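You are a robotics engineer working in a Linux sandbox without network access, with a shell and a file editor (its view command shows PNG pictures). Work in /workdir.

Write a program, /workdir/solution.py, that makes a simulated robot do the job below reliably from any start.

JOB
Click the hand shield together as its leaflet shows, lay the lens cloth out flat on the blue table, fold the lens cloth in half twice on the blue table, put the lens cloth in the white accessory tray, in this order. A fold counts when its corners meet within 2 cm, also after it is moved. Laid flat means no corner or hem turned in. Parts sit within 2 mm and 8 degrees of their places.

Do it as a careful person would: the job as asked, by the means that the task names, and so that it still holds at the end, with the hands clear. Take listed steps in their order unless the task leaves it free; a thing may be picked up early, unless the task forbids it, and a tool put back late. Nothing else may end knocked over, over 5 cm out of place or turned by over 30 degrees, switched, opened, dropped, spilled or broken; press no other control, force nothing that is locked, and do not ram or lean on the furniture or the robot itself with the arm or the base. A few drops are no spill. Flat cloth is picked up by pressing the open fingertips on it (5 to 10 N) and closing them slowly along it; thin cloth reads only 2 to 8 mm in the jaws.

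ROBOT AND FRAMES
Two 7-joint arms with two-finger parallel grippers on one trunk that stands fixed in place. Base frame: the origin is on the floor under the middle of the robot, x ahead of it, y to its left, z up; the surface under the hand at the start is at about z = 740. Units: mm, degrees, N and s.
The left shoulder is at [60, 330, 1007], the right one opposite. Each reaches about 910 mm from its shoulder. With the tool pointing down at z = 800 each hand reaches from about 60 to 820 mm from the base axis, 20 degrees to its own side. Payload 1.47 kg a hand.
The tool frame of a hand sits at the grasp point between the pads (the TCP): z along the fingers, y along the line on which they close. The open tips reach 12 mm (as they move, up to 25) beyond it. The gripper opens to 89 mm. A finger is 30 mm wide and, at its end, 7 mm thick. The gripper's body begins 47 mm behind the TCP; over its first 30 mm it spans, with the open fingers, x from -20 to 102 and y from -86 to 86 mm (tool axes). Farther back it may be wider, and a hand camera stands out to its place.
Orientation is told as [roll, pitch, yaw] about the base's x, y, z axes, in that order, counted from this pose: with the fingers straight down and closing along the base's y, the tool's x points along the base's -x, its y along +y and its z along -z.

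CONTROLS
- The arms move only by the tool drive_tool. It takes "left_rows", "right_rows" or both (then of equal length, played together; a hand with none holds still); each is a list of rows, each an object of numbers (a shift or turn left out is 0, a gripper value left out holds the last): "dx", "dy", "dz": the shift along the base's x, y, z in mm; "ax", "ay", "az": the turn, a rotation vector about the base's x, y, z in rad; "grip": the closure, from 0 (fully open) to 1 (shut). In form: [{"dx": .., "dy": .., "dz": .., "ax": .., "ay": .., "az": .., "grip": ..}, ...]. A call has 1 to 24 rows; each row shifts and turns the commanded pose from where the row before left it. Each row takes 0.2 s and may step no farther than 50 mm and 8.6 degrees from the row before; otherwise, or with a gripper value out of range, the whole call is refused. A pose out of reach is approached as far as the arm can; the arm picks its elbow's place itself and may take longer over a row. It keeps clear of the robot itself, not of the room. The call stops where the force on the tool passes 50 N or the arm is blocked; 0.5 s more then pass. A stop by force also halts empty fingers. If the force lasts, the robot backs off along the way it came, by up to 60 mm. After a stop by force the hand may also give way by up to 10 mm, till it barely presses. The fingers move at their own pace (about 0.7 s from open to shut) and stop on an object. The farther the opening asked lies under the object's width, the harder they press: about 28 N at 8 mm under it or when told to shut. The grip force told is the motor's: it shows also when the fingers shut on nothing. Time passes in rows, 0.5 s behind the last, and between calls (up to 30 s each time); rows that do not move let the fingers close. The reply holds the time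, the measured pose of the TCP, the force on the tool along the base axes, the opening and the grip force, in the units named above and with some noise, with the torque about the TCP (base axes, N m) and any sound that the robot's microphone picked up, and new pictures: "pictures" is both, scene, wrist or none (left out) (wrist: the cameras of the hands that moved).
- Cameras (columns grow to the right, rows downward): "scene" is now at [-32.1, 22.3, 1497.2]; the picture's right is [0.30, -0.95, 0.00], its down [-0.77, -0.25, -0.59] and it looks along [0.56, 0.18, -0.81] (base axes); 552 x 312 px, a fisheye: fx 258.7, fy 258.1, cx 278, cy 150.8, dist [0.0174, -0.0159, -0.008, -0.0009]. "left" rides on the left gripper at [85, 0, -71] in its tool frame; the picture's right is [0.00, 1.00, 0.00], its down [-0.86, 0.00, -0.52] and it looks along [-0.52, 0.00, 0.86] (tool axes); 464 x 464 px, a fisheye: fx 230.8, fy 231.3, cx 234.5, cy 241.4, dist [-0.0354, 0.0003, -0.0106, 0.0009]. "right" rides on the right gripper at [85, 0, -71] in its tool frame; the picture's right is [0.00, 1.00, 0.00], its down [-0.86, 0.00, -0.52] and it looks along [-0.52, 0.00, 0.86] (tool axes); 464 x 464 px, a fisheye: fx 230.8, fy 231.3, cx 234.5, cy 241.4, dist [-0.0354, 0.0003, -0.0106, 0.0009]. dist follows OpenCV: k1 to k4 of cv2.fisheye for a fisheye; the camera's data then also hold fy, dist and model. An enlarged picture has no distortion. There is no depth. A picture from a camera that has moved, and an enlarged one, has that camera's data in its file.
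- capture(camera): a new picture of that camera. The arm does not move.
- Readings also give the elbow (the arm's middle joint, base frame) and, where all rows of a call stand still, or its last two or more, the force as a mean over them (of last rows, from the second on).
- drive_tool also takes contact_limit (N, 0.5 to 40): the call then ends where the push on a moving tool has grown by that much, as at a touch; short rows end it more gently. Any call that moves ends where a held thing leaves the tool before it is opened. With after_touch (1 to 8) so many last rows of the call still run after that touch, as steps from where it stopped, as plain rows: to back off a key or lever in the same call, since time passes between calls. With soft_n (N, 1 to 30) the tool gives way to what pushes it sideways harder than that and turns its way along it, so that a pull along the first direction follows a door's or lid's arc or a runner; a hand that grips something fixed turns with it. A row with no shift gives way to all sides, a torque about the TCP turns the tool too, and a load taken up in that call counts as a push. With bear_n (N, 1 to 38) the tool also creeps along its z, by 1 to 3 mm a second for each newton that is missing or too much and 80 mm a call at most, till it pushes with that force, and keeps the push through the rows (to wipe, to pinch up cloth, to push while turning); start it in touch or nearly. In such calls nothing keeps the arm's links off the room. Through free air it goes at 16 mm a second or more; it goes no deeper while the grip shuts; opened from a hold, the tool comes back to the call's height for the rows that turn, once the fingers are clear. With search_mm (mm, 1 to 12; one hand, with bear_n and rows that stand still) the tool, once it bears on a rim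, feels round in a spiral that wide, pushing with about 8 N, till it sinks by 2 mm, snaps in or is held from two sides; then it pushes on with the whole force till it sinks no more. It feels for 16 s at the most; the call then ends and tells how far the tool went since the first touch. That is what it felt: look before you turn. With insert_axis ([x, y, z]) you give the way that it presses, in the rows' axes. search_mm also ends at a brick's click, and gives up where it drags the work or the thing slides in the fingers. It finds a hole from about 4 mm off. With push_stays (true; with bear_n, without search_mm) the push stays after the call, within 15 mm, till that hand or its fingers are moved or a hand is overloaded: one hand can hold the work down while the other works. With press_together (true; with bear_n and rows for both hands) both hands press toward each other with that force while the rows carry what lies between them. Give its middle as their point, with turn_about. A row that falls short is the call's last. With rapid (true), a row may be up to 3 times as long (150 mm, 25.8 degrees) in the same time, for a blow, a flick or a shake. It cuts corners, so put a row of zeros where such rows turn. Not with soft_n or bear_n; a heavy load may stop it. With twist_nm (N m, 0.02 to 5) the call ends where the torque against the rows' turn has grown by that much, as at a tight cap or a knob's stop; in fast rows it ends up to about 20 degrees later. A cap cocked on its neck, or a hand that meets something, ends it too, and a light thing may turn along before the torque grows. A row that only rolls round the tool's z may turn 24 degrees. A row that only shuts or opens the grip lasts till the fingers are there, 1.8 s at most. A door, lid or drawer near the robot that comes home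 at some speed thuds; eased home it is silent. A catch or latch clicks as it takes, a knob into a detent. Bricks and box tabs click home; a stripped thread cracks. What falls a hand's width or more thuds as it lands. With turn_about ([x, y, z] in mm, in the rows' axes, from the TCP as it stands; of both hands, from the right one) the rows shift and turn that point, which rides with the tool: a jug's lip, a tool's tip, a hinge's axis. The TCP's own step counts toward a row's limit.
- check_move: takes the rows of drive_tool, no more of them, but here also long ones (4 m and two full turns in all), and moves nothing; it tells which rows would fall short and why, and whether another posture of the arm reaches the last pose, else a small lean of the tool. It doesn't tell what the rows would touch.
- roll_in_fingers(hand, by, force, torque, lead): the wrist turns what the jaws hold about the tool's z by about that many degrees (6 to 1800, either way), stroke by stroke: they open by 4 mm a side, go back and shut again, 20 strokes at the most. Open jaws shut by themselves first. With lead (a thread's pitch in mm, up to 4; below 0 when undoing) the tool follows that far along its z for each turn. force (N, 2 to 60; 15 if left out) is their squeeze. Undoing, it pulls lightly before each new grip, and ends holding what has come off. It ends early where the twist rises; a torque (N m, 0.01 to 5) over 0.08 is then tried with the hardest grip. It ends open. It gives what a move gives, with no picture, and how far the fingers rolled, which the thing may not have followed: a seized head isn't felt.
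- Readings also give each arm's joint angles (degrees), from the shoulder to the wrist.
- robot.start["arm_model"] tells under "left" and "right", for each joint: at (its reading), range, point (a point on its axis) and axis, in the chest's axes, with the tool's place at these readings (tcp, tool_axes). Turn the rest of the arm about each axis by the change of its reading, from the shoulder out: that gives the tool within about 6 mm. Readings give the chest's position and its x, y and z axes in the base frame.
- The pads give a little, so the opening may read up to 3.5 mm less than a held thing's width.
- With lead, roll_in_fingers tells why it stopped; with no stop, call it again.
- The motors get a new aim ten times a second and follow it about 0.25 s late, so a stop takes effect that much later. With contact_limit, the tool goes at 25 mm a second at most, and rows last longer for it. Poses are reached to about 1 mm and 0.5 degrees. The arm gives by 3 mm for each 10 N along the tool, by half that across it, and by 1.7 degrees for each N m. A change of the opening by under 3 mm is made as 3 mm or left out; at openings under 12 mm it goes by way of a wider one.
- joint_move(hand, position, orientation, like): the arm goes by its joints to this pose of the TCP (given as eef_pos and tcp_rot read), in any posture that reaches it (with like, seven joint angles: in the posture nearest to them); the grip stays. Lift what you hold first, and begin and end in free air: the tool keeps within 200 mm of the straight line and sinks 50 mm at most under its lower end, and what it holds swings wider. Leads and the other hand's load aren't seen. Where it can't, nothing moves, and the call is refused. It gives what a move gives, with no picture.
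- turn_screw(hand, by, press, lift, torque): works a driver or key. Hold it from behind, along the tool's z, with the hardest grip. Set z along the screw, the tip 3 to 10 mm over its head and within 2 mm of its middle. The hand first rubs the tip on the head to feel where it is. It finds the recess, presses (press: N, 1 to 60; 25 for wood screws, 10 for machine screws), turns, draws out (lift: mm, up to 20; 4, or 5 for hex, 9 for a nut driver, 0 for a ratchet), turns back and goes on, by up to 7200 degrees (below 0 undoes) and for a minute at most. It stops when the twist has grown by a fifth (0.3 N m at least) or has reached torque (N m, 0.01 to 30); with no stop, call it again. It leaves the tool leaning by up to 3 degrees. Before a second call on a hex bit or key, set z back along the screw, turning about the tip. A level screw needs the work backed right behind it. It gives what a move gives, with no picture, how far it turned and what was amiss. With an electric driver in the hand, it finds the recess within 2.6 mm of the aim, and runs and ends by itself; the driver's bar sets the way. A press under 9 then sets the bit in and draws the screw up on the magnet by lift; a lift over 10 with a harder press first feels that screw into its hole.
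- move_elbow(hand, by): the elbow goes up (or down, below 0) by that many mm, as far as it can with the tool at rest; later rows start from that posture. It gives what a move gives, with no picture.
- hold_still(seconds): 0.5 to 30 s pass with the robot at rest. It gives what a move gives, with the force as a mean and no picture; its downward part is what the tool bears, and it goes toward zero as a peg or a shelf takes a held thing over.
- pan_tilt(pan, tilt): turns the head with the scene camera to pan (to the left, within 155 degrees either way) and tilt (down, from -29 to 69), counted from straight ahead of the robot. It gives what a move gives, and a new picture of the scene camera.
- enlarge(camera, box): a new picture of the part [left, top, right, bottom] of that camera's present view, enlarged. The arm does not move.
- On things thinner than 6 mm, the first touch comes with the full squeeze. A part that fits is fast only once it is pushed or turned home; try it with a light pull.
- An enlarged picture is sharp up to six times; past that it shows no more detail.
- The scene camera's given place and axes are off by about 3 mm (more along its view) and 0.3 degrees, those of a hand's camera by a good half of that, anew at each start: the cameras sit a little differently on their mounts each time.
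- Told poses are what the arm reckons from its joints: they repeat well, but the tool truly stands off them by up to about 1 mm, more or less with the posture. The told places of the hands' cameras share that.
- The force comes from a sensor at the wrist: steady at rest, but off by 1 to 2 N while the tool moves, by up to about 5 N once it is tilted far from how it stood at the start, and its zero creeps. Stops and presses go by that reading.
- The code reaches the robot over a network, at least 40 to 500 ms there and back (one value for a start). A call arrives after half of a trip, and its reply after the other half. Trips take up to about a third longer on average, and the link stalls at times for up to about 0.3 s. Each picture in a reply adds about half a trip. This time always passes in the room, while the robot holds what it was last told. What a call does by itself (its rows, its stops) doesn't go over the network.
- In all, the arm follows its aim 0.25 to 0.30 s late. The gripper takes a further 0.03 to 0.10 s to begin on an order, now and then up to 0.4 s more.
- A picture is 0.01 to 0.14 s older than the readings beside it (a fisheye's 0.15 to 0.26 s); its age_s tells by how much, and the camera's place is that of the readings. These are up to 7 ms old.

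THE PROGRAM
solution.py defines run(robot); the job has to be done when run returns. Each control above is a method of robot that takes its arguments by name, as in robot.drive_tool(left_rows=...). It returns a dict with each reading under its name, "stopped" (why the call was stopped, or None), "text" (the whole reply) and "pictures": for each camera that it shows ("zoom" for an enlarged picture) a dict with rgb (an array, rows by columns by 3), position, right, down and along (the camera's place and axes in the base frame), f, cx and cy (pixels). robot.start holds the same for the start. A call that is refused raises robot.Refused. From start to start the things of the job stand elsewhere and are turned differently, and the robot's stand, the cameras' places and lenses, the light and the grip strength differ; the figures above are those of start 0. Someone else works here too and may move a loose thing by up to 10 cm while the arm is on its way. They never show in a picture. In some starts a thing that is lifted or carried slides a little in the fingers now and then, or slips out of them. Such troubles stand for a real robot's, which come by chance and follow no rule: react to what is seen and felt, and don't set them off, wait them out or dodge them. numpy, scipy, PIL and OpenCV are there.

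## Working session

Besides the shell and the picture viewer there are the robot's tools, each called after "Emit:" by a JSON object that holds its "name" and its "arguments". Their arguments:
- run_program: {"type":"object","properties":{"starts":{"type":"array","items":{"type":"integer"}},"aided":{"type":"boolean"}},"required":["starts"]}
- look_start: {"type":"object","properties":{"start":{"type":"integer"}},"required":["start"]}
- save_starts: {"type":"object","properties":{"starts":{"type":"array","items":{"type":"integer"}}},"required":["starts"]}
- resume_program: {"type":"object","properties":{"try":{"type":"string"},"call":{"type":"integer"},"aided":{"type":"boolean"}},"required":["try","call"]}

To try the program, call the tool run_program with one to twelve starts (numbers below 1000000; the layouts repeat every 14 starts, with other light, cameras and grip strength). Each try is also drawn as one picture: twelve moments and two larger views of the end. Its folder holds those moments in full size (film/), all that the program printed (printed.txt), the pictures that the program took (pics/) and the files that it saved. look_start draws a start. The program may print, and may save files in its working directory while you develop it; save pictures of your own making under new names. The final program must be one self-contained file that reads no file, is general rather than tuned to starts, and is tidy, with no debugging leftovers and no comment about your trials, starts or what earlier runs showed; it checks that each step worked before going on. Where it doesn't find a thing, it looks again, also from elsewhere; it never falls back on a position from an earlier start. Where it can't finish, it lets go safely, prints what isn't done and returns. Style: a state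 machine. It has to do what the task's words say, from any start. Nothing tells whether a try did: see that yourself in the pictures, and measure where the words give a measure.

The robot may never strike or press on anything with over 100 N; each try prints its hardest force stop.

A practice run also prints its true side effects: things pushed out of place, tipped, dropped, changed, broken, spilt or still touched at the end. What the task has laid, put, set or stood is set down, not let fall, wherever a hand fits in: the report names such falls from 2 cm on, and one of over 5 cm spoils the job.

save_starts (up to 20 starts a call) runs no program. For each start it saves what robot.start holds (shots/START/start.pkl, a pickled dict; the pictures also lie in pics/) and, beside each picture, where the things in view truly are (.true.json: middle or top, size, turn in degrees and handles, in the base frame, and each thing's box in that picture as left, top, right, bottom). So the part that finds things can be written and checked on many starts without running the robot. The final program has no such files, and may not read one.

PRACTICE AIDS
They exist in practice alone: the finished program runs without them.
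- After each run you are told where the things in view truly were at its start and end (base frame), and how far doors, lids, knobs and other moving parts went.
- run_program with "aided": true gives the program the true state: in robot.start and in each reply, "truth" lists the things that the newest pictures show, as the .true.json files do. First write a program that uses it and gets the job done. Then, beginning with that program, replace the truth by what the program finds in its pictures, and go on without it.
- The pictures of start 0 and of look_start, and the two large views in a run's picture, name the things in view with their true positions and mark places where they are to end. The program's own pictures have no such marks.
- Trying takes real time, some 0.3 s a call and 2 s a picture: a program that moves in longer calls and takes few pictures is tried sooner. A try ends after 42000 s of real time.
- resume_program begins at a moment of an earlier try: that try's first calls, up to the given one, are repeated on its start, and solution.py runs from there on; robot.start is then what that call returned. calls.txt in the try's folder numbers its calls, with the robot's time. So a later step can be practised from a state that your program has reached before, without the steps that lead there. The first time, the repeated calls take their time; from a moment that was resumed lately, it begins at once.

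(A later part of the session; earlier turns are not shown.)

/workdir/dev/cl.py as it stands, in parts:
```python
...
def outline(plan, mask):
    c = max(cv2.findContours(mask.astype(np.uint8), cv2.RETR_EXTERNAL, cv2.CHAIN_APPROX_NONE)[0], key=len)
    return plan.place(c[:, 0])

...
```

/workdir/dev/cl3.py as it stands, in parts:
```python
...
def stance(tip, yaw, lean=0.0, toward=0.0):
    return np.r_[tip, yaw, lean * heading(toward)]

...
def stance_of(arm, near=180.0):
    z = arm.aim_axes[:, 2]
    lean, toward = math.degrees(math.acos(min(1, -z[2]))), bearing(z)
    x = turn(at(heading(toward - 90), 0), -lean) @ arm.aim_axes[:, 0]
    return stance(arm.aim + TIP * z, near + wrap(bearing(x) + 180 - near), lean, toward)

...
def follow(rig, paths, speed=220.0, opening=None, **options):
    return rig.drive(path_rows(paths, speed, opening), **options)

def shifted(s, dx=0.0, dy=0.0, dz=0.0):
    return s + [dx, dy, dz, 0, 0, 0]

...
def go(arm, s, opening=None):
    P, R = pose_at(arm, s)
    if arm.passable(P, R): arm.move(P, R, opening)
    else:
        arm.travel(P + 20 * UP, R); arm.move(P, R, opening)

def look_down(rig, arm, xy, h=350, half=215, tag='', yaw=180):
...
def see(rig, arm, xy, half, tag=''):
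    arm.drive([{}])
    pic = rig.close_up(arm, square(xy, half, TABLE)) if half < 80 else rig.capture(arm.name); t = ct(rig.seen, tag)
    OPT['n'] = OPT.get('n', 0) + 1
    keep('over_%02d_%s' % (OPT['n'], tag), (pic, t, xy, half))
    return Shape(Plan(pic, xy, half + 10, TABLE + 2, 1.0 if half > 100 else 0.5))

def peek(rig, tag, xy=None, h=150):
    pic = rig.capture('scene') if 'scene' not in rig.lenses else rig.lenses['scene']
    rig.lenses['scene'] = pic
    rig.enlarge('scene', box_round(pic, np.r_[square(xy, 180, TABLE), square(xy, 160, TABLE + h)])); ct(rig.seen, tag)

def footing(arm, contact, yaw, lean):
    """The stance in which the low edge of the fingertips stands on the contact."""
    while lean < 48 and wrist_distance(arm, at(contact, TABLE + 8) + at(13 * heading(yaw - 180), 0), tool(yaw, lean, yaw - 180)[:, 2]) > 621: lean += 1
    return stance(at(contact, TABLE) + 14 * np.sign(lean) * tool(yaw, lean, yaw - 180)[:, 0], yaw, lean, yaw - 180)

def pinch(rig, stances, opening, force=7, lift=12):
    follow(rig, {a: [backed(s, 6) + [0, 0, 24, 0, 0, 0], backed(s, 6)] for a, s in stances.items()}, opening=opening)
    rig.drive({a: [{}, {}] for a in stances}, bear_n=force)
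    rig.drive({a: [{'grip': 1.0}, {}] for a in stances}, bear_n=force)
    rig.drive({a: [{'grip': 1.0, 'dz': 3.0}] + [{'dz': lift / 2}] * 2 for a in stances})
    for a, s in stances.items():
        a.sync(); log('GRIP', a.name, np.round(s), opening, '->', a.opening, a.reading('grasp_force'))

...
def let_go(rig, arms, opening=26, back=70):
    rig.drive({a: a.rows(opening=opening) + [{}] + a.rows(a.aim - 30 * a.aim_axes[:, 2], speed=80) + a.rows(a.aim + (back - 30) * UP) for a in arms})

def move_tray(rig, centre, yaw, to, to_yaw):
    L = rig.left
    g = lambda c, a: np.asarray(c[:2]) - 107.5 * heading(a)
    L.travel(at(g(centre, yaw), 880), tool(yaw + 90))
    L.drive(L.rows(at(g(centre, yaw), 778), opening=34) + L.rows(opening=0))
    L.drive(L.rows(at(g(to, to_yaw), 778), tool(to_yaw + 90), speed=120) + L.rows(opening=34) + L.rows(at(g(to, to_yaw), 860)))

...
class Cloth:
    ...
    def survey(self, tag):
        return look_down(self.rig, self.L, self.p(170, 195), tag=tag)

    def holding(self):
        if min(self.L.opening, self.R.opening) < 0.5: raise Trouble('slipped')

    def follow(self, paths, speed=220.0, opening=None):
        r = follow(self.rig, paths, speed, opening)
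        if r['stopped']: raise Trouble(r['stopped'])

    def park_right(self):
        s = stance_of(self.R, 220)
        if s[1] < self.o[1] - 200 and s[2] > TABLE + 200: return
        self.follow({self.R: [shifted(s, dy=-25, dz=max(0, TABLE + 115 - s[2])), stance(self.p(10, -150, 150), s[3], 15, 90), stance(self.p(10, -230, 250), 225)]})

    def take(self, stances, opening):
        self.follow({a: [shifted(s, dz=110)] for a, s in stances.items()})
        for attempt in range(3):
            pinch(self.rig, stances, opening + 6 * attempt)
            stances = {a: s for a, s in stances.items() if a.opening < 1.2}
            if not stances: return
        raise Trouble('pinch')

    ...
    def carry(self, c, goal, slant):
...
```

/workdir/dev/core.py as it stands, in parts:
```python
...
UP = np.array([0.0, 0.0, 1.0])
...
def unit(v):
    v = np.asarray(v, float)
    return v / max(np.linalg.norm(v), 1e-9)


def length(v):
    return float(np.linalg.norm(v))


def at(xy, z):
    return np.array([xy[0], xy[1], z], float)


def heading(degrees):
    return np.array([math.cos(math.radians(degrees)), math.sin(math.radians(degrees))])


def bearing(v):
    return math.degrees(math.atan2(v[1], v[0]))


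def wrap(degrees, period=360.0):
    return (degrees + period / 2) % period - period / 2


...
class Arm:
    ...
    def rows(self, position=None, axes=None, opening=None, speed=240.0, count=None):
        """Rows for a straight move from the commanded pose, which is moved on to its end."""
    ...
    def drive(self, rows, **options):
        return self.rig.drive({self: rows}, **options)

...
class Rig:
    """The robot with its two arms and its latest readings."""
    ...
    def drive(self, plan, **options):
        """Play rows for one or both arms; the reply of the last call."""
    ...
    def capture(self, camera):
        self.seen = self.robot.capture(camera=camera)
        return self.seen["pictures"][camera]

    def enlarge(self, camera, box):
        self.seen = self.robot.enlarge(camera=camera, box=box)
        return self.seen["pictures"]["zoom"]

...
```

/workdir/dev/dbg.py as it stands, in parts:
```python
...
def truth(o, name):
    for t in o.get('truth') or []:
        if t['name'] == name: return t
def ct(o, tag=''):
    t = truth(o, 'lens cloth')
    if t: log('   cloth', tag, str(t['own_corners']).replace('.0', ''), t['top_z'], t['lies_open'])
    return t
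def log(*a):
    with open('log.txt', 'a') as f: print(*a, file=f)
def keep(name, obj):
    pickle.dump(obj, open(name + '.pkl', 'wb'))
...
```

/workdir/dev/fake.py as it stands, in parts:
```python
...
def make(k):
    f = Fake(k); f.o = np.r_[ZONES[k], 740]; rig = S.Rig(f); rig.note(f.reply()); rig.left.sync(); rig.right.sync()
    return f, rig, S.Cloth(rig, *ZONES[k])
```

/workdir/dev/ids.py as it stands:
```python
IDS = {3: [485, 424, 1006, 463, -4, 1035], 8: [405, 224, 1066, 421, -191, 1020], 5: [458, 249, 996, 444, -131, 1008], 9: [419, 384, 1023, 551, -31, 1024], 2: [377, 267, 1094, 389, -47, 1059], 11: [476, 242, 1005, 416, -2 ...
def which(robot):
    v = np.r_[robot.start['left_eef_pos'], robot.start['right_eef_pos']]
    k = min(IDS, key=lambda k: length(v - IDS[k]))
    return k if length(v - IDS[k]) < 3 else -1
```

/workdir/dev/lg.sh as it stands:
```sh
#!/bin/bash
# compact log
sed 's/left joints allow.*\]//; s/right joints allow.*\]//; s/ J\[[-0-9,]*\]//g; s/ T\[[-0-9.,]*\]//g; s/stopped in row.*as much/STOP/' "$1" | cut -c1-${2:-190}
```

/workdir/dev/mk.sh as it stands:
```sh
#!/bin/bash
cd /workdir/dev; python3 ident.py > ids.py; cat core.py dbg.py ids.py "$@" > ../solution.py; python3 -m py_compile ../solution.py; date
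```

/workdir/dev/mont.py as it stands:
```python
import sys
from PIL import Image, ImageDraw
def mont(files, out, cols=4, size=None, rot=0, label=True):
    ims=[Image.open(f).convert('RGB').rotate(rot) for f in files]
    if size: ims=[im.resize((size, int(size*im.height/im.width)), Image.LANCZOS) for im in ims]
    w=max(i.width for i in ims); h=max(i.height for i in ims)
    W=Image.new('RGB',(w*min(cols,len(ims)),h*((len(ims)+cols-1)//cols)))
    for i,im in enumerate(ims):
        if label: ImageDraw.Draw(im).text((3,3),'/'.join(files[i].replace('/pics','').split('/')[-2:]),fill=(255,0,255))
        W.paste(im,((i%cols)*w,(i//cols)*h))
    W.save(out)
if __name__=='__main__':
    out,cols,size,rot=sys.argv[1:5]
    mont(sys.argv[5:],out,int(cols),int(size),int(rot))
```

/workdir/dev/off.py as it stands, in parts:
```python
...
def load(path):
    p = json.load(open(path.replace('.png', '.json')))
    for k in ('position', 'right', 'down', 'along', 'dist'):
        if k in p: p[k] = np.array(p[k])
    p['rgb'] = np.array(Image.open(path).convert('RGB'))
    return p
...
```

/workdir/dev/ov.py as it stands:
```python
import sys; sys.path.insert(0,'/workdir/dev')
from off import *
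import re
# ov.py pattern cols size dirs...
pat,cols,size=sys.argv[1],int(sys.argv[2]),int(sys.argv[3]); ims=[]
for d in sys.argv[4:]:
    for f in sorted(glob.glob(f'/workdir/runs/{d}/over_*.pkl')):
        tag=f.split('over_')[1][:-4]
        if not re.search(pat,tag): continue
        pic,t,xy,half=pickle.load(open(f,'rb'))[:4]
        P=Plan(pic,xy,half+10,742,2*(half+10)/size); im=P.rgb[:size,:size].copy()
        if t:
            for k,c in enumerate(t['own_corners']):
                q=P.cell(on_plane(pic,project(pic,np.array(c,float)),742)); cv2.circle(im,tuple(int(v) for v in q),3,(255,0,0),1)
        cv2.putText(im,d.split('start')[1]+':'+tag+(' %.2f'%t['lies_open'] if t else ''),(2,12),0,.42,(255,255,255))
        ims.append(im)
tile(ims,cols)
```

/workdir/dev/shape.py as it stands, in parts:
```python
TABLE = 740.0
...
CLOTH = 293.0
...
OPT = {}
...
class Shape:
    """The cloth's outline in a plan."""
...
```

```bash
cd /workdir; sed -n 215,262p dev/cl2.py; ls shots/0 shots/0/pics; python3 - <<'E'
import json,glob
for k in (0,1,7):
    d=json.load(open(glob.glob(f'/workdir/shots/{k}/**/*scene*true.json',recursive=True)[0]))
    for t in (d if isinstance(d,list) else d.get('things',d.values())):
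        print(k,t)
E
python3 dev/ov.py 'spread' 8 230 011_start{0,1,2,3,4,5,6,7,8,9,10,11}
```

```text
        log('tail', tail)
        pinch_corner(rig, R, tail, shape.inward(tail), self.ry, 'A')

    def spread(self, most):
        rig, L, R = self.rig, self.L, self.R
        d = min(span(rig) - 5, 300)
        yr = max(70, 190 - d / 2)
        a, b = tip_of(L), tip_of(R)
        follow(rig, {L: [(at(a, a[2] + 40), L.yaw), (self.p(10, yr + d, 300), 180), (self.p(-70, yr + d, 280), 180)],
                     R: [(at(b, b[2] + 40), R.yaw), (self.p(10, yr, 300), self.ry), (self.p(-70, yr, 280), self.ry)]})
        self.holding()
        d = stretch(rig, most)
        rig.capture('scene'); ct(rig.seen, 'hang')
        pts = [(-70, yr, 100), (0, yr - 5, 55), (312, 22, 45)]
        follow(rig, {R: [(self.p(*q), self.ry) for q in pts], L: [(self.p(q[0], q[1] + d, q[2]), 180) for q in pts]}, speed=170)
        L.drive(L.rows(opening=45) + L.rows(L.aim + 80 * UP))
        return d

    def near_corners(self, shape):
        return shape.extreme(heading(-135)), shape.extreme(heading(135))

    def hem_ready(self, shape):
        b, c = self.near_corners(shape)
        way = unit(c - b); side = np.array([way[1], -way[0]])
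        o = shape.outline - b; along, off = o @ way, o @ side
        bins = [off[(along > s) & (along < s + 15)].min() for s in np.arange(10, length(c - b) - 25, 15)] or [99]
        log('hem', b, c, round(length(c - b)), round(min(bins)), round(max(bins)), round(shape.angle(b)), round(shape.angle(c)), 'area', round(shape.area / CLOTH ** 2, 2))
        return 255 < length(c - b) < 325 and max(np.abs(bins)) < 28 and shape.area > 0.62 * CLOTH ** 2 and max(shape.angle(b), shape.angle(c)) < 118

    def take_near(self, shape, tag):
        rig, L, R = self.rig, self.L, self.R
        b, c = self.near_corners(shape)
        follow(rig, {L: [(at(c + [20, 0], TABLE + 150), L.yaw)]})
        pinch_corner(rig, R, b, shape.inward(b), self.ry, tag + 'R')
        pinch_corner(rig, L, c, shape.inward(c), OPT['lyaw'], tag + 'L')

    def lay_back(self):
        rig, L, R = self.rig, self.L, self.R
        d = span(rig) - 3; a, b = tip_of(L), tip_of(R)
        both = lambda pts: {R: [(self.p(*q), R.yaw) for q in pts], L: [(self.p(q[0], q[1] + d, q[2]), L.yaw) for q in pts]}
        follow(rig, both([(130, 55, 230), (230, 50, 310)]))
        self.holding()
        d = stretch(rig, 265)
        follow(rig, both([(340, 40, 300)]), speed=120)
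        follow(rig, both([(325, 42, 282), (80, 60, 40), (50, 62, 10)]), speed=150)
        out = {R: heading(-135), L: heading(135)}
        rig.drive({h: h.rows(pinch_pose(h, tip_of(h)[:2], h.yaw)[0] + 4 * UP, pinch_pose(h, tip_of(h)[:2], h.yaw)[1], count=2) for h in (L, R)})
        rig.drive({h: [{}] + h.rows(h.aim + at(out[h] * 15, 0), opening=PINCH, count=2) + [{}] for h in (L, R)}, bear_n=3)
shots/0:
pics
start.pkl

shots/0/pics:
000_left.json
000_left.png
000_left.true.json
000_right.json
000_right.png
000_right.true.json
000_scene.json
000_scene.png
000_scene.true.json
0 {'name': 'clear cover glass', 'centre': [640.0, 12.0, 759.0], 'size': [108.0, 51.0, 3.0], 'yaw': -90.0, 'tilt': 0, 'foot_top_z': [758.0, 761.0], 'box': [319, 125, 349, 141]}
0 {'name': 'dark green filter glass', 'centre': [560.0, 12.0, 759.0], 'size': [108.0, 51.0, 3.0], 'yaw': -90.0, 'tilt': 0, 'foot_top_z': [758.0, 761.0], 'box': [313, 140, 345, 157]}
0 {'name': 'clear cover glass', 'centre': [480.0, 12.0, 759.0], 'size': [108.0, 51.0, 3.0], 'yaw': -90.0, 'tilt': 0, 'foot_top_z': [758.0, 761.0], 'box': [308, 156, 343, 177]}
0 {'name': 'yellow glass retainer', 'centre': [360.0, -14.0, 756.0], 'size': [108.0, 51.0, 12.0], 'yaw': 65.0, 'tilt': 0, 'foot_top_z': [750.0, 762.0], 'box': [308, 183, 344, 216]}
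0 {'name': 'black shield grip', 'centre': [346.0, 214.0, 762.0], 'size': [28.0, 110.0, 42.0], 'yaw': 180.0, 'tilt': 104, 'foot_top_z': [740.0, 784.0], 'box': [239, 168, 270, 196]}
0 {'name': 'lens cloth', 'centre': [489.0, 511.0, 760.0], 'corners': [[539.0, 602.0, 745.0], [486.0, 614.0, 741.0], [427.0, 400.0, 741.0], [517.0, 412.0, 753.0]], 'top_z': 798.0, 'own_corners': [[486.0, 614.0, 741.0], [547.0, 531.0, 741.0], [427.0, 400.0, 741.0], [446.0, 423.0, 780.0]], 'lies_open': 0.22, 'box': [177, 112, 225, 153]}
0 {'name': 'blue table', 'top': [670.0, 490.0, 740.0], 'size': [1580.0, 700.0], 'yaw': -90.0}
0 {'name': 'white accessory tray', 'top': [519.0, 743.0, 744.0], 'size': [210.0, 210.0], 'yaw': -71.0}
0 {'name': 'short kitting board', 'centre': [520.0, 130.0, 749.0], 'size': [385.0, 330.0, 18.0], 'yaw': -90.0, 'tilt': 0, 'foot_top_z': [740.0, 758.0], 'box': [229, 121, 354, 206]}
0 {'name': 'hand shield', 'centre': [554.0, 208.0, 766.0], 'size': [204.0, 257.0, 32.0], 'yaw': -90.0, 'tilt': 0, 'foot_top_z': [750.0, 782.0], 'box': [240, 104, 313, 172]}
1 {'name': 'clear cover glass', 'centre': [690.0, -138.0, 759.0], 'size': [108.0, 51.0, 3.0], 'yaw': -90.0, 'tilt': 0, 'foot_top_z': [758.0, 761.0], 'box': [273, 99, 302, 110]}
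1 {'name': 'dark green filter glass', 'centre': [610.0, -138.0, 759.0], 'size': [108.0, 51.0, 3.0], 'yaw': -90.0, 'tilt': 0, 'foot_top_z': [758.0, 761.0], 'box': [275, 113, 306, 126]}
1 {'name': 'clear cover glass', 'centre': [530.0, -138.0, 759.0], 'size': [108.0, 51.0, 3.0], 'yaw': -90.0, 'tilt': 0, 'foot_top_z': [758.0, 761.0], 'box': [278, 128, 310, 143]}
1 {'name': 'yellow glass retainer', 'centre': [432.0, -171.0, 756.0], 'size': [108.0, 51.0, 12.0], 'yaw': -151.0, 'tilt': 0, 'foot_top_z': [750.0, 762.0], 'box': [292, 143, 324, 173]}
1 {'name': 'black shield grip', 'centre': [434.0, 55.0, 771.0], 'size': [28.0, 110.0, 42.0], 'yaw': 0.0, 'tilt': 0, 'foot_top_z': [750.0, 792.0], 'box': [223, 155, 257, 170]}
1 {'name': 'lens cloth', 'centre': [617.0, 288.0, 759.0], 'corners': [[681.0, 361.0, 741.0], [638.0, 390.0, 741.0], [518.0, 228.0, 753.0], [577.0, 175.0, 749.0]], 'top_z': 804.0, 'own_corners': [[638.0, 390.0, 741.0], [673.0, 302.0, 743.0], [537.0, 215.0, 741.0], [530.0, 226.0, 741.0]], 'lies_open': 0.24, 'box': [159, 112, 209, 152]}
1 {'name': 'blue table', 'top': [720.0, 340.0, 740.0], 'size': [1580.0, 700.0], 'yaw': -90.0}
1 {'name': 'white accessory tray', 'top': [570.0, 580.0, 744.0], 'size': [210.0, 210.0], 'yaw': -77.0}
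1 {'name': 'short kitting board', 'centre': [570.0, -20.0, 749.0], 'size': [385.0, 330.0, 18.0], 'yaw': -90.0, 'tilt': 0, 'foot_top_z': [740.0, 758.0], 'box': [207, 98, 320, 178]}
1 {'name': 'shield leaflet', 'centre': [858.0, 281.0, 873.0], 'size': [420.0, 193.0, 265.0], 'yaw': -88.0, 'tilt': 0, 'foot_top_z': [740.0, 1005.0], 'box': [126, 26, 238, 115]}
1 {'name': 'white accessory tray', 'centre': [570.0, 580.0, 755.0], 'size': [220.0, 220.0, 30.0], 'yaw': -77.0, 'tilt': 0, 'foot_top_z': [740.0, 770.0], 'box': [89, 120, 140, 184]}
1 {'name': 'hand shield', 'centre': [604.0, 58.0, 766.0], 'size': [204.0, 257.0, 32.0], 'yaw': -90.0, 'tilt': 0, 'foot_top_z': [750.0, 782.0], 'box': [210, 95, 269, 159]}
7 {'name': 'clear cover glass', 'centre': [690.0, -188.0, 759.0], 'size': [108.0, 51.0, 3.0], 'yaw': -90.0, 'tilt': 0, 'foot_top_z': [758.0, 761.0], 'box': [271, 168, 299, 181]}
7 {'name': 'dark green filter glass', 'centre': [610.0, -188.0, 759.0], 'size': [108.0, 51.0, 3.0], 'yaw': -90.0, 'tilt': 0, 'foot_top_z': [758.0, 761.0], 'box': [274, 181, 306, 195]}
7 {'name': 'clear cover glass', 'centre': [530.0, -188.0, 759.0], 'size': [108.0, 51.0, 3.0], 'yaw': -90.0, 'tilt': 0, 'foot_top_z': [758.0, 761.0], 'box': [279, 196, 311, 213]}
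7 {'name': 'yellow glass retainer', 'centre': [446.0, -244.0, 756.0], 'size': [108.0, 51.0, 12.0], 'yaw': 113.0, 'tilt': 0, 'foot_top_z': [750.0, 762.0], 'box': [300, 208, 332, 233]}
7 {'name': 'black shield grip', 'centre': [434.0, 5.0, 771.0], 'size': [28.0, 110.0, 42.0], 'yaw': 0.0, 'tilt': 0, 'foot_top_z': [750.0, 792.0], 'box': [227, 224, 262, 243]}
7 {'name': 'lens cloth', 'centre': [575.0, 262.0, 760.0], 'corners': [[619.0, 348.0, 744.0], [573.0, 371.0, 741.0], [534.0, 159.0, 745.0], [565.0, 147.0, 741.0]], 'top_z': 813.0, 'own_corners': [[566.0, 359.0, 741.0], [634.0, 281.0, 743.0], [538.0, 159.0, 741.0], [574.0, 181.0, 760.0]], 'lies_open': 0.19, 'box': [147, 195, 204, 228]}
7 {'name': 'blue table', 'top': [720.0, 290.0, 740.0], 'size': [1580.0, 700.0], 'yaw': -90.0}
7 {'name': 'white accessory tray', 'top': [634.0, 535.0, 744.0], 'size': [210.0, 210.0], 'yaw': -92.0}
7 {'name': 'short kitting board', 'centre': [570.0, -70.0, 749.0], 'size': [385.0, 330.0, 18.0], 'yaw': -90.0, 'tilt': 0, 'foot_top_z': [740.0, 758.0], 'box': [208, 165, 325, 251]}
7 {'name': 'hand shield', 'centre': [604.0, 8.0, 766.0], 'size': [204.0, 257.0, 32.0], 'yaw': -90.0, 'tilt': 0, 'foot_top_z': [750.0, 782.0], 'box': [211, 166, 272, 231]}
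```

View /workdir/pics/m.png

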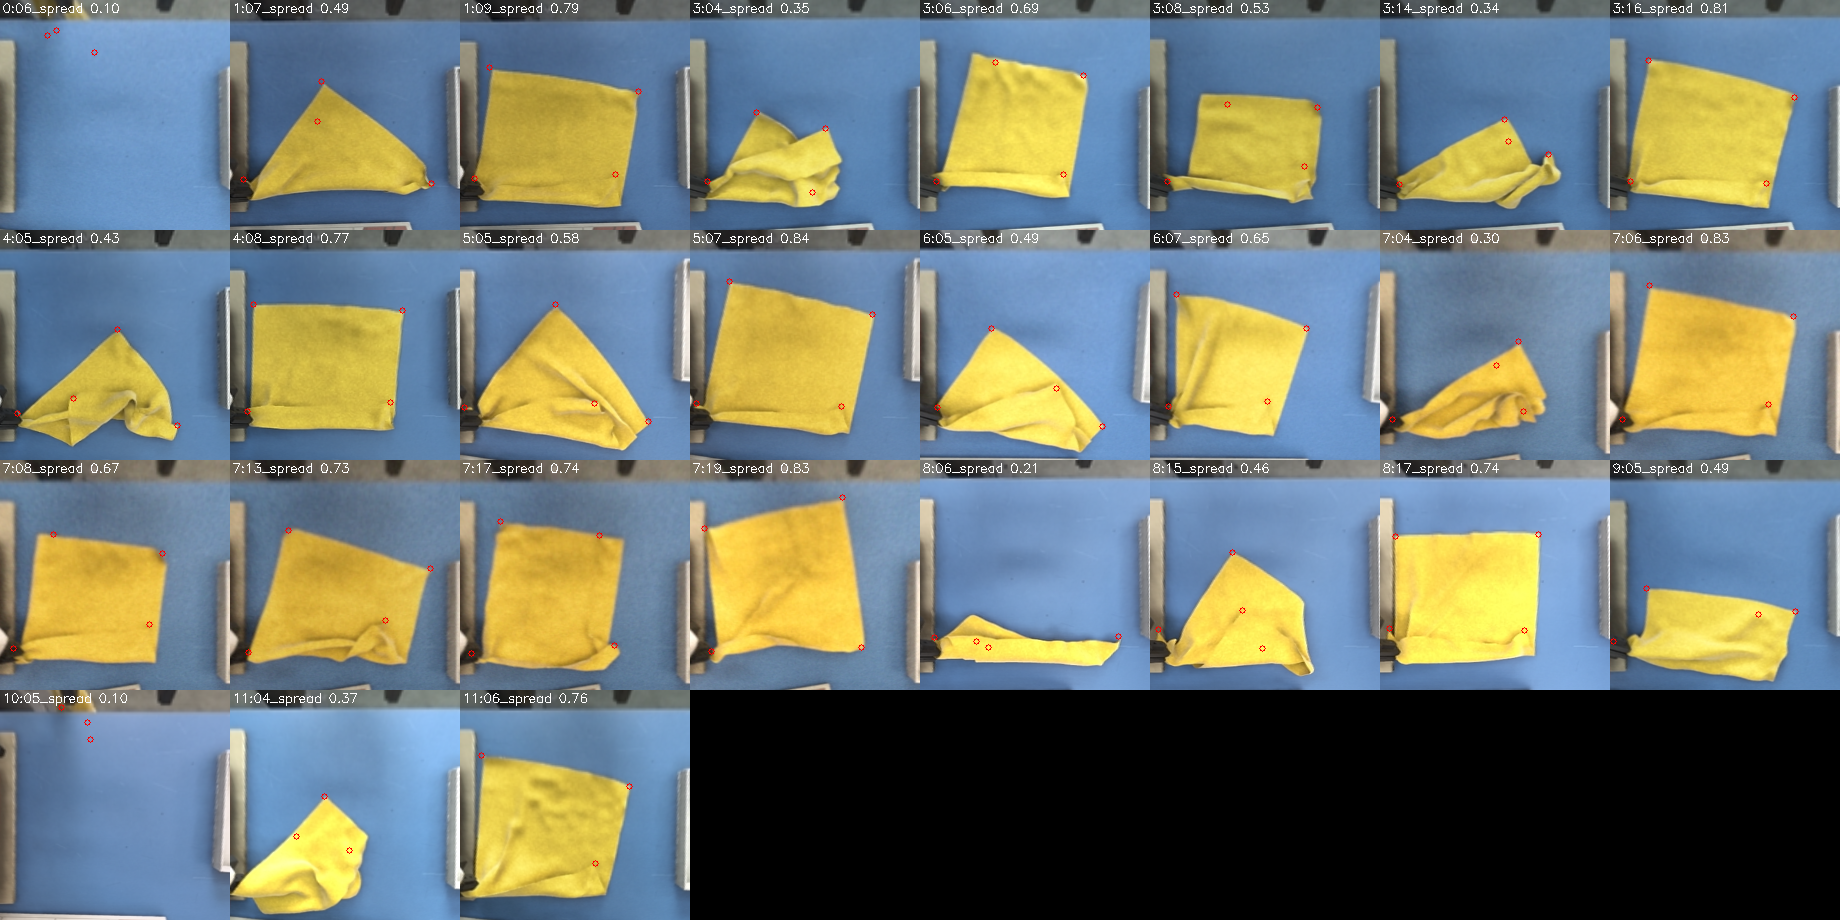

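```bash
cd /workdir
cat > dev/sh2.py <<'E'

def _rectangle(self):
    slant = wrap(cv2.minAreaRect(self.outline.astype(np.float32))[2], 90)
    for _ in range(3):
        axes = np.array([heading(slant), heading(slant + 90)])
        local = (self.outline - self.middle) @ axes.T
        ends, turns, weights = np.zeros((2, 2)), [], []
        for k in range(2):
            for j, sign in enumerate((-1, 1)):
                along, across = local[:, 1 - k], local[:, k]
                part = (np.abs(along) < 0.7 * np.abs(along).max()) & (sign * across > 0.5 * (sign * across).max())
                ends[k, j] = np.median(across[part])
                turns.append(np.polyfit(along[part], across[part], 1)[0] * (2 * k - 1)); weights.append(part.sum() ** 2)
        slant += math.degrees(np.average(turns, weights=weights))
    return [self.middle + np.array([ends[0, i], ends[1, j]]) @ axes for i, j in ((0, 0), (0, 1), (1, 1), (1, 0))]
Shape.rectangle = _rectangle
def _gap(self, p):
    return max(0.0, -cv2.pointPolygonTest(self.outline.astype(np.float32), (float(p[0]), float(p[1])), True))
Shape.gap = _gap
def report(shape, tag):
    c = shape.rectangle()
    log(tag, 'area %.3f' % (shape.area / CLOTH ** 2), np.round(c).astype(int).tolist(), 'size', round(length(c[3] - c[0])), round(length(c[1] - c[0])), 'corner gaps', [round(shape.gap(p)) for p in c],
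        'side gaps', [round(max(shape.gap(c[i] + s * (c[i - 1] - c[i])) for s in np.linspace(.15, .85, 12))) for i in range(4)])
    return c
E
cat > dev/e10.py <<'E'

def fold_one(self, c):
    rig, L, R = self.rig, self.L, self.R
    back = OPT['bias'] * unit(c[0] - c[3])
    a, b = (c[0] + c[3]) / 2 + back, (c[1] + c[2]) / 2 + back
    w = unit(b - a); yaw = bearing(w) + 180
    self.take({R: footing(R, a + 6 * w, yaw, 15), L: footing(L, b - 6 * w, yaw, -12)}, OPT['open1'])
    sr, sl = stance_of(R, 270), stance_of(L, 270)
    half = length(sl[:2] - sr[:2]) / 2 + 1
    middle, goal = (sl[:2] + sr[:2]) / 2, self.p(34 + half, 195)
    def both(centre, way, z, lean, right):
        return stance(at(centre - half * heading(way), TABLE + z), way + 180, right, 90), stance(at(centre + half * heading(way), TABLE + z), way + 180, lean, 90)
    way = bearing(w)
    self.both([(shifted(sr, dz=150), shifted(sl, dz=150))] + [both(middle + s * (goal - middle), way + s * (6 - way), 165, 10 * s, 25 + 17 * s) for s in (.2, .4, .6, .8, 1)], 150)
    self.holding(); peek(rig, 'hang1', goal)
    self.both([both(goal, 6, 135, 10, 42), both(goal - [0, 45], 5, 110, 12, 40)], 100); peek(rig, 'mid1', goal)
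    self.both([both(goal - [0, 130], 3, 30, 20, 28), both(goal - [0, 158], 2, 13, 22, 26)], 100); peek(rig, 'laid1', goal)
    let_go(rig, (L, R))

def fold_two(self, c):
    rig, L, R = self.rig, self.L, self.R
    a, b = (c[0] + c[3]) / 2, (c[1] + c[2]) / 2
    w = unit(b - a); yaw = bearing(w) + 180
    self.follow({L: [shifted(footing(L, b - 5 * w, yaw, -OPT['lean2']), dz=100)]})
    shape = see(rig, L, b, 45, 'E')
    o = shape.outline - b; o = o[(np.abs(o @ [w[1], -w[0]]) < 30) & (o @ w > -25)]
    log('E hem', np.round(np.percentile(o @ w, [5, 50, 95]), 1)); b = b + w * np.median(o @ w)
    pinch(rig, {L: footing(L, b - OPT['inset'] * w, yaw, -OPT['lean2'])}, OPT['open2'])
    keep('lift', (rig.enlarge('left', [150, 190, 320, 360]), b, w)); ct(rig.seen, 'E lifted')
    self.take({R: footing(R, a + 6 * w, yaw, 33)}, OPT['open2'])
    sr, sl = stance_of(R, 270), stance_of(L, 270)
    side = np.array([w[1], -w[0]])
    def both(along, z):
        return [np.r_[at(s[:2] + along * side, TABLE + z), s[3:]] for s in (sr, sl)]
    self.both([both(0, 60)], 130); keep('lift2', (rig.capture('left'), rig.capture('right'))); ct(rig.seen, 'E 60')
    self.both([both(0, 165), both(65, 160)], 130)
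    self.holding(); peek(rig, 'hang2', a + 70 * w)
    self.both([both(65, 135), both(20, 110), both(-70, 28), both(-105, 16)], 100); peek(rig, 'laid2', a + 70 * w)
    rig.drive({h: h.rows(opening=26) + [{}] + h.rows(h.aim - at(40 * side, 0), speed=80) + h.rows(h.aim + 70 * UP) for h in (L, R)})

def run(robot):
    rig = Rig(robot) if 'arm_model' in robot.start else None
    L, R = rig.left, rig.right
    OPT.update(carry=0, open1=42, open2=42, inset=5, lean2=18, bias=0)
    C = Cloth(rig, 320, 322.5); home, slant = np.array(HOME[:2]), HOME[2]
    fold_one(C, report(C.survey('flat'), 'flat')); C.park_right()
    c = report(C.survey('fold1'), 'fold1')
    for p in (c[1], c[2]): see(rig, L, p, 40, 'open')
    fold_two(C, c); C.park_right()
    c = report(C.survey('fold2'), 'fold2'); see(rig, L, c[2], 40, 'open2')
    t = truth(rig.seen, 'white accessory tray') or truth(rig.robot.capture(camera='scene'), 'white accessory tray')
    move_tray(rig, np.array((t.get('top') or t['centre'])[:2]), wrap(t['yaw'], 90), home, slant)
    C.carry(c, home, slant)
    look_down(rig, L, home, 260, 130, 'tray')
E
python3 - <<'E'
import json,glob
d=json.load(open('/workdir/shots/2/pics/000_scene.true.json'))
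print([t for t in (d if isinstance(d,list) else d.get('things')) if 'tray' in t['name']])
E
cat dev/e8.py; sed -n 1,8p runs/012_start1/log.txt | cut -c1-200
```

```text
[{'name': 'white accessory tray', 'top': [500.0, 763.0, 744.0], 'size': [210.0, 210.0], 'yaw': -86.0}]
def run(robot):
    rig = Rig(robot); C = Cloth(rig, 370, 172.5)
    OPT.update(stagger=0, open1=42, start1=205, inset=6, lean2=18, tries=3, see=True, open2=42, force2=7, push=12)
    C.park_right()
    C.fold_one(corners_of(C.survey('flat'))); C.park_right()
    C.fold_two(corners_of(C.survey('fold1'))); C.park_right()
    C.carry(corners_of(C.survey('fold2')), C.p(200, 260))
    C.survey('carried')
t156.1 l [480.8,367.1,1009.9] [-0.1,6.2,-179.9] F[-0.2,0.5,0.3] T[-0.08,-0.02,0.0] w31.5/0.1 J[-26,-16,18,127,6,62,-10] r [380.3,-58.3,1015.2] [0.2,0.0,-135.1] F[-0.2,0.2,-0.3] T[-0.04,-0.02,0.0] w31.
t156.8 l [471.7,367.5,1010.7] [-0.1,5.7,-180.0] F[0.3,0.6,0.1] T[-0.09,0.07,0.0] w31.5/0.0 J[-26,-17,18,128,6,63,-10]  
   cloth flat [[685, 487, 741], [669, 194, 742], [383, 219, 741], [395, 506, 749]] 749.0 0.97
t160.2 l [539.3,483.3,876.5] [-0.2,-12.3,-92.7] F[0.0,0.1,0.1] T[-0.01,0.0,0.01] w31.5/0.0 J[-35,16,14,111,8,57,61] r [527.5,226.6,877.0] [-0.1,14.8,-92.4] F[-0.3,-0.1,-0.1] T[0.01,-0.04,-0.02] w31.9/
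t161.5 l [538.4,482.7,772.8] [-0.2,-12.3,-92.8] F[-0.1,0.5,-0.2] T[-0.08,-0.01,0.02] w41.6/0.1 J[-33,27,13,115,7,43,59] r [527.7,227.1,773.3] [0.2,14.9,-92.3] F[-0.3,0.1,-0.1] T[0.0,-0.06,-0.01] w42.0
t162.5 l [539.1,481.8,767.7] [-0.2,-12.3,-92.8] F[0.3,0.3,1.0] T[-0.05,0.03,0.0] w41.6/0.0 J[-33,27,13,115,7,42,59] r [528.3,228.5,768.2] [0.2,14.9,-92.3] F[0.0,-0.2,0.2] T[0.02,-0.01,-0.01] w42.0/0.1
t164.7 l [539.6,481.8,768.2] [0.2,-11.8,-92.8] F[-0.3,0.6,6.9] T[0.0,0.03,0.02] w2.1/28.0 J[-33,27,12,116,7,41,59] r [528.3,230.2,768.7] [0.4,15.0,-92.3] F[-1.1,-1.1,6.4] T[-0.09,-0.02,-0.02] w2.1/27.
t165.9 l [538.7,480.6,779.3] [0.0,-12.1,-92.8] F[0.1,0.4,0.2] T[-0.05,0.02,0.0] w2.1/27.7 J[-33,26,13,116,7,43,59] r [527.0,229.0,776.9] [0.2,14.9,-92.3] F[-0.2,0.1,-0.4] T[0.02,-0.02,-0.02] w2.1/27.6
```

```bash
cd /workdir; sed -i 's/    rig = Rig(robot) if .arm_model. in robot.start else None/    rig = Rig(robot)/; s/np.array(HOME\[:2\]), HOME\[2\]/np.array([500.0, 763.0]), 4.0/' dev/e10.py; dev/mk.sh shape.py sh2.py cl3.py e10.py; cat > dev/t2.py <<'E'
from fake import *
f, rig, C = make(0)
S.OPT.update(carry=0, open1=42, open2=42, inset=5, lean2=18, bias=0, n=0); S.keep=lambda *a:None; S.ct=lambda *a:None
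C.park_right(); S.go(C.L, S.stance(C.p(100,200,250),180))
S.fold_one(C,[C.p(21,19),C.p(0,312),C.p(291,333),C.p(313,38)])
E
cd dev; python3 t2.py
```

```text
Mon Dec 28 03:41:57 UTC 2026
  t5 l [100 200 250] lean 0 margin 23 J[ -8  -1  70 -26] gap (311, 5, 5, '[ 141 -367  265]')
  t8 l [147 303 113] lean 11 margin 58 J[-4 12 61 46] r [166  45 119] lean 40 margin 36 J[  4  37  38 -66] gap (217, 4, 5, '[167  29 138]')
  t10 l [147 304   9] lean 11 margin 68 J[-2 14 47 43] r [166  41  14] lean 40 margin 35 J[  6  42  31 -75] gap (219, 4, 5, '[167  27  97]')
  t13 l [147 304  18] lean 11 margin 68 J[ 0 13 48 44] r [166  41  24] lean 40 margin 34 J[  2  46  32 -76] gap (221, 3, 5, '[167  25  30]')
  t18 l [299 209 165] lean 9 margin 69 J[  5 -13  61  -3] r [ 35 181 165] lean 56 margin 31 J[ 4 45 13 23] gap (76, 0, 3, '[ 33 160 179]')
  t20 l [299 162 110] lean 11 margin 72 J[  2 -16  53   3] r [ 35 138 110] lean 39 margin 29 J[-7 38 31 36] gap (78, 0, 3, '[ 33 160 164]')
  t22 l [300  42  13] lean 21 margin 75 J[  0 -30  47  27] r [34 32 13] lean 25 margin 35 J[-5 31 27 39] gap (75, 2, 4, '[34 21 35]')
  t24 l [300  30  81] lean 21 margin 76 J[  1 -27  55  24] r [34 19 80] lean 25 margin 57 J[-5 27 32 42] gap (59, 2, 4, '[ 34   8 102]')
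```

Emit:
{"name": "resume_program", "arguments": {"try": "013_start2", "call": 110, "aided": true}}

```text
start 2: the program crashed; ended at 257 s after 49 calls; force stops 0; side effects: hs tray was pushed out of place; hs cloth is still touched; picture: runs/014_start2/film.png
truly, at the start (base frame, mm): clear cover glass middle [640.0, 12.0, 759.0], turned -90.0 degrees; dark green filter glass middle [560.0, 12.0, 759.0], turned -90.0 degrees; clear cover glass middle [480.0, 12.0, 759.0], turned -90.0 degrees; yellow glass retainer middle [383.0, -55.0, 756.0], turned 46.0 degrees; black shield grip middle [384.0, 205.0, 771.0], turned 0.0 degrees; lens cloth middle [461.0, 463.0, 760.0], its own corners [[434.0, 566.0, 741.0], [471.0, 438.0, 741.0], [422.0, 347.0, 741.0], [493.0, 382.0, 770.0]], 21% lying open; blue table top [670.0, 490.0, 740.0], turned -90.0 degrees; white accessory tray top [500.0, 763.0, 744.0], turned -86.0 degrees; short kitting board middle [520.0, 130.0, 749.0], turned -90.0 degrees; hand shield middle [554.0, 208.0, 766.0], turned -90.0 degrees
truly, at the end (base frame, mm): clear cover glass middle [640.0, 12.0, 759.0], turned -90.0 degrees; dark green filter glass middle [560.0, 12.0, 759.0], turned -90.0 degrees; clear cover glass middle [480.0, 12.0, 759.0], turned -90.0 degrees; yellow glass retainer middle [383.0, -55.0, 756.0], turned 46.0 degrees; black shield grip middle [384.0, 205.0, 771.0], turned 0.0 degrees; lens cloth middle [472.0, 407.0, 744.0], its own corners [[610.0, 487.0, 741.0], [588.0, 500.0, 742.0], [337.0, 477.0, 741.0], [341.0, 436.0, 741.0]], 49% lying open; blue table top [670.0, 490.0, 740.0], turned -90.0 degrees; white accessory tray top [500.0, 825.0, 744.0], turned -90.0 degrees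; hand shield middle [555.0, 206.0, 766.0], turned -90.0 degrees; short kitting board middle [520.0, 130.0, 749.0], turned -90.0 degrees; shield leaflet middle [815.0, 456.0, 873.0], turned -87.0 degrees; white accessory tray middle [500.0, 825.0, 755.0], turned -90.0 degrees
Traceback (most recent call last):
  File "solution.py", line 816, in run
    fold_two(C, c); C.park_right()
    ~~~~~~~~^^^^^^
  File "solution.py", line 797, in fold_two
    self.take({R: footing(R, a + 6 * w, yaw, 33)}, OPT['open2'])
    ~~~~~~~~~^^^^^^^^^^^^^^^^^^^^^^^^^^^^^^^^^^^^^^^^^^^^^^^^^^^
  File "solution.py", line 587, in take
    raise Trouble('pinch')
<run_path>.Trouble: pinch
```

```bash
cd /workdir; dev/lg.sh runs/014_start2/log.txt 210; python3 dev/ov.py '.' 5 380 014_start2; cp pics/m.png pics/m1.png; python3 dev/mont.py pics/m.png 4 460 0 runs/014_start2/pics/*zoom.png
```

```text
t185.6 l [421.3,517.2,1011.0] [0.1,6.3,-179.9] F[0.1,-0.1,0.3] w0.0/19.2 r [329.8,92.9,1015.0] [-0.1,0.0,-134.9] F[-0.3,-0.1,0.2] w45.6/0.1  
t186.4  
   cloth flat [[611, 656, 746], [320, 635, 741], [341, 341, 741], [633, 360, 741]] 747.0 1.0
flat area 1.007 [[339, 341], [317, 633], [610, 655], [632, 364]] size 294 292 corner gaps [4, 4, 0, 2] side gaps [2, 1, 0, 1]
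t189.8 l [464.3,629.5,878.0] [-0.3,-11.9,-85.4] F[0.1,0.3,0.5] w0.0/19.3 r [486.1,352.2,878.1] [0.1,41.9,-85.9] F[0.4,-1.0,1.2] w45.6/0.0  
t191.1 l [464.7,631.0,773.0] [-0.3,-11.9,-85.5] F[0.2,0.3,0.6] w41.7/0.1 r [486.6,348.3,773.0] [0.1,42.0,-86.0] F[0.5,-0.9,0.7] w42.3/0.1  
t192.1 l [464.1,628.8,768.0] [-0.3,-11.9,-85.5] F[0.2,0.4,0.5] w41.7/0.0 r [486.1,350.3,769.7] [0.0,41.9,-86.0] F[0.1,-1.0,0.9] w42.3/0.0  
t194.3 l [465.2,629.5,768.2] [-0.2,-11.7,-85.5] F[-1.1,0.1,7.2] w2.0/28.5 r [486.7,355.0,769.3] [0.3,42.1,-85.8] F[0.1,-2.4,6.6] w0.8/28.6  
t195.5 l [464.8,628.1,779.4] [-0.3,-11.9,-85.5] F[0.5,0.5,-0.2] w2.0/28.0 r [485.5,354.9,780.3] [0.0,41.9,-86.0] F[0.3,-1.0,0.7] w0.8/28.2  
GRIP right [484. 369. 749. 274.  -3.  42.] 42 -> 0.8 28.2
GRIP left [465. 624. 743. 274.   1. -12.] 42 -> 2.0 28.0
t197.3 r [487.1,347.4,772.8] [0.2,42.0,-85.5] F[0.2,-1.0,0.8] w47.9/0.0  
t198.3 r [486.6,350.0,770.2] [0.2,41.9,-85.5] F[0.1,-1.1,0.9] w47.9/0.0  
t200.7 r [488.2,354.5,769.8] [0.4,42.2,-85.5] F[0.0,-2.4,6.1] w2.0/27.8  
t202.7 r [486.0,353.9,780.1] [-0.2,42.1,-85.4] F[0.2,-1.0,0.8] w2.0/28.0  
GRIP right [484. 369. 749. 274.  -3.  42.] 48 -> 2.0 28.0
t207.5 l [608.1,526.5,930.8] [-9.8,1.2,-174.1] F[-0.6,-0.3,-0.2] w2.0/27.1 r [353.4,483.5,918.9] [-55.7,9.3,-178.6] F[1.1,-1.2,1.0] w2.0/27.7  
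   cloth hang1 [[625, 512, 776], [619, 520, 777], [326, 490, 797], [336, 476, 787]] 920.0 0.13
t209.4 l [608.2,478.7,874.9] [-11.8,1.2,-175.0] F[-1.2,-0.1,-0.1] w2.0/27.8 r [354.7,445.2,869.1] [-39.8,3.2,-175.9] F[1.1,-0.9,0.9] w2.0/27.5  
   cloth mid1 [[622, 512, 741], [612, 531, 741], [328, 468, 742], [335, 457, 741]] 864.0 0.19
t211.8 l [609.1,354.9,777.0] [-21.6,1.0,-178.0] F[-1.5,-0.5,0.7] w2.0/28.0 r [354.9,344.0,776.1] [-25.9,0.7,-178.1] F[1.6,-0.3,2.2] w2.0/27.8  
   cloth laid1 [[611, 487, 741], [608, 491, 743], [320, 456, 741], [337, 425, 741]] 767.0 0.44
t214.6 l [609.3,343.8,843.3] [-21.9,0.9,-178.1] F[0.2,-0.4,-0.4] w26.0/0.1 r [353.4,331.5,841.2] [-25.7,0.8,-178.1] F[0.0,-0.5,0.4] w26.0/0.1  
t217.5 r [330.3,92.3,1013.6] [0.2,-0.2,-135.1] F[-0.3,-0.1,0.3] w26.0/0.1  
t220.3 l [422.4,516.9,1010.6] [0.1,5.9,179.9] F[-0.1,-0.1,0.3] w26.0/0.0  
t221.9  
   cloth fold1 [[610, 487, 741], [608, 490, 745], [320, 457, 741], [336, 426, 741]] 761.0 0.48
fold1 area 0.514 [[332, 313], [315, 461], [608, 495], [625, 347]] size 295 149 corner gaps [10, 6, 4, 0] side gaps [2, 1, 1, 1]
t222.9  
   cloth open [[610, 487, 741], [608, 490, 745], [320, 457, 741], [336, 426, 741]] 761.0 0.48
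t223.9  
   cloth open [[610, 487, 741], [608, 490, 745], [320, 457, 741], [336, 426, 741]] 761.0 0.48
t227.2 l [463.2,468.3,868.3] [0.2,-18.1,-83.5] F[0.0,0.6,0.3] w26.0/0.0  
t228.0  
   cloth E [[610, 487, 741], [608, 490, 745], [320, 457, 741], [336, 426, 741]] 761.0 0.48
E hem [-2.7 -2.4 -2.1]
t229.6 l [463.3,468.2,774.1] [0.3,-18.1,-83.6] F[0.1,0.5,0.4] w42.0/0.1  
t230.6 l [463.4,466.4,768.9] [0.2,-18.0,-83.6] F[0.2,0.6,1.1] w42.0/0.6  
t232.6 l [464.0,465.7,769.2] [0.3,-17.6,-83.6] F[-0.6,1.2,6.6] w2.0/27.8  
t233.8 l [462.5,464.5,781.2] [0.1,-17.7,-83.6] F[0.2,0.3,-0.1] w2.0/28.0  
GRIP left [464. 457. 744. 277.   2. -18.] 42 -> 2.0 28.0
   cloth E lifted [[610, 487, 741], [588, 500, 742], [337, 477, 741], [341, 436, 741]] 769.0 0.48
t236.2 r [478.6,334.4,878.4] [0.2,32.7,-83.6] F[0.4,-0.5,1.5] w26.0/0.1  
t237.4 r [478.4,333.3,778.2] [0.3,33.1,-83.6] F[-0.9,1.6,7.8] w42.3/1.2  
t238.4  
t240.8 r [479.0,335.1,768.8] [0.6,32.8,-83.6] F[-0.7,-2.2,6.9] w0.0/23.1  
t242.1 r [477.3,335.0,779.6] [0.4,32.7,-83.6] F[0.0,-0.7,0.6] w0.0/22.7 stopped in row 3 (right hand): the held thing left the tool; the comma 
GRIP right [476. 348. 748. 277.  -4.  33.] 42 -> 0.0 22.7
t243.1 r [478.3,331.9,778.1] [0.1,33.2,-83.7] F[-0.1,1.2,5.5] w48.7/0.5  
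t244.1  
t250.0 r [478.8,337.3,768.7] [0.0,33.2,-83.8] F[-0.4,-2.8,6.7] w0.8/0.0  
t251.3 r [477.1,336.9,779.6] [0.1,33.2,-83.7] F[0.1,-0.8,0.6] w0.0/23.2 stopped in row 3 (right hand): the held thing left the tool; the comma 
GRIP right [476. 348. 748. 277.  -4.  33.] 48 -> 0.0 23.2
t252.3 r [478.4,331.6,777.1] [0.0,33.1,-83.6] F[0.3,0.6,4.5] w54.3/0.8  
t253.3  
t254.8 r [477.2,333.4,768.8] [-0.2,32.9,-83.7] F[0.1,-0.8,0.7] w0.0/20.9  
t256.8 r [477.9,333.5,785.2] [-0.2,33.0,-83.8] F[-0.1,-0.7,0.8] w0.0/20.3  
GRIP right [476. 348. 748. 277.  -4.  33.] 54 -> 0.0 20.3
```

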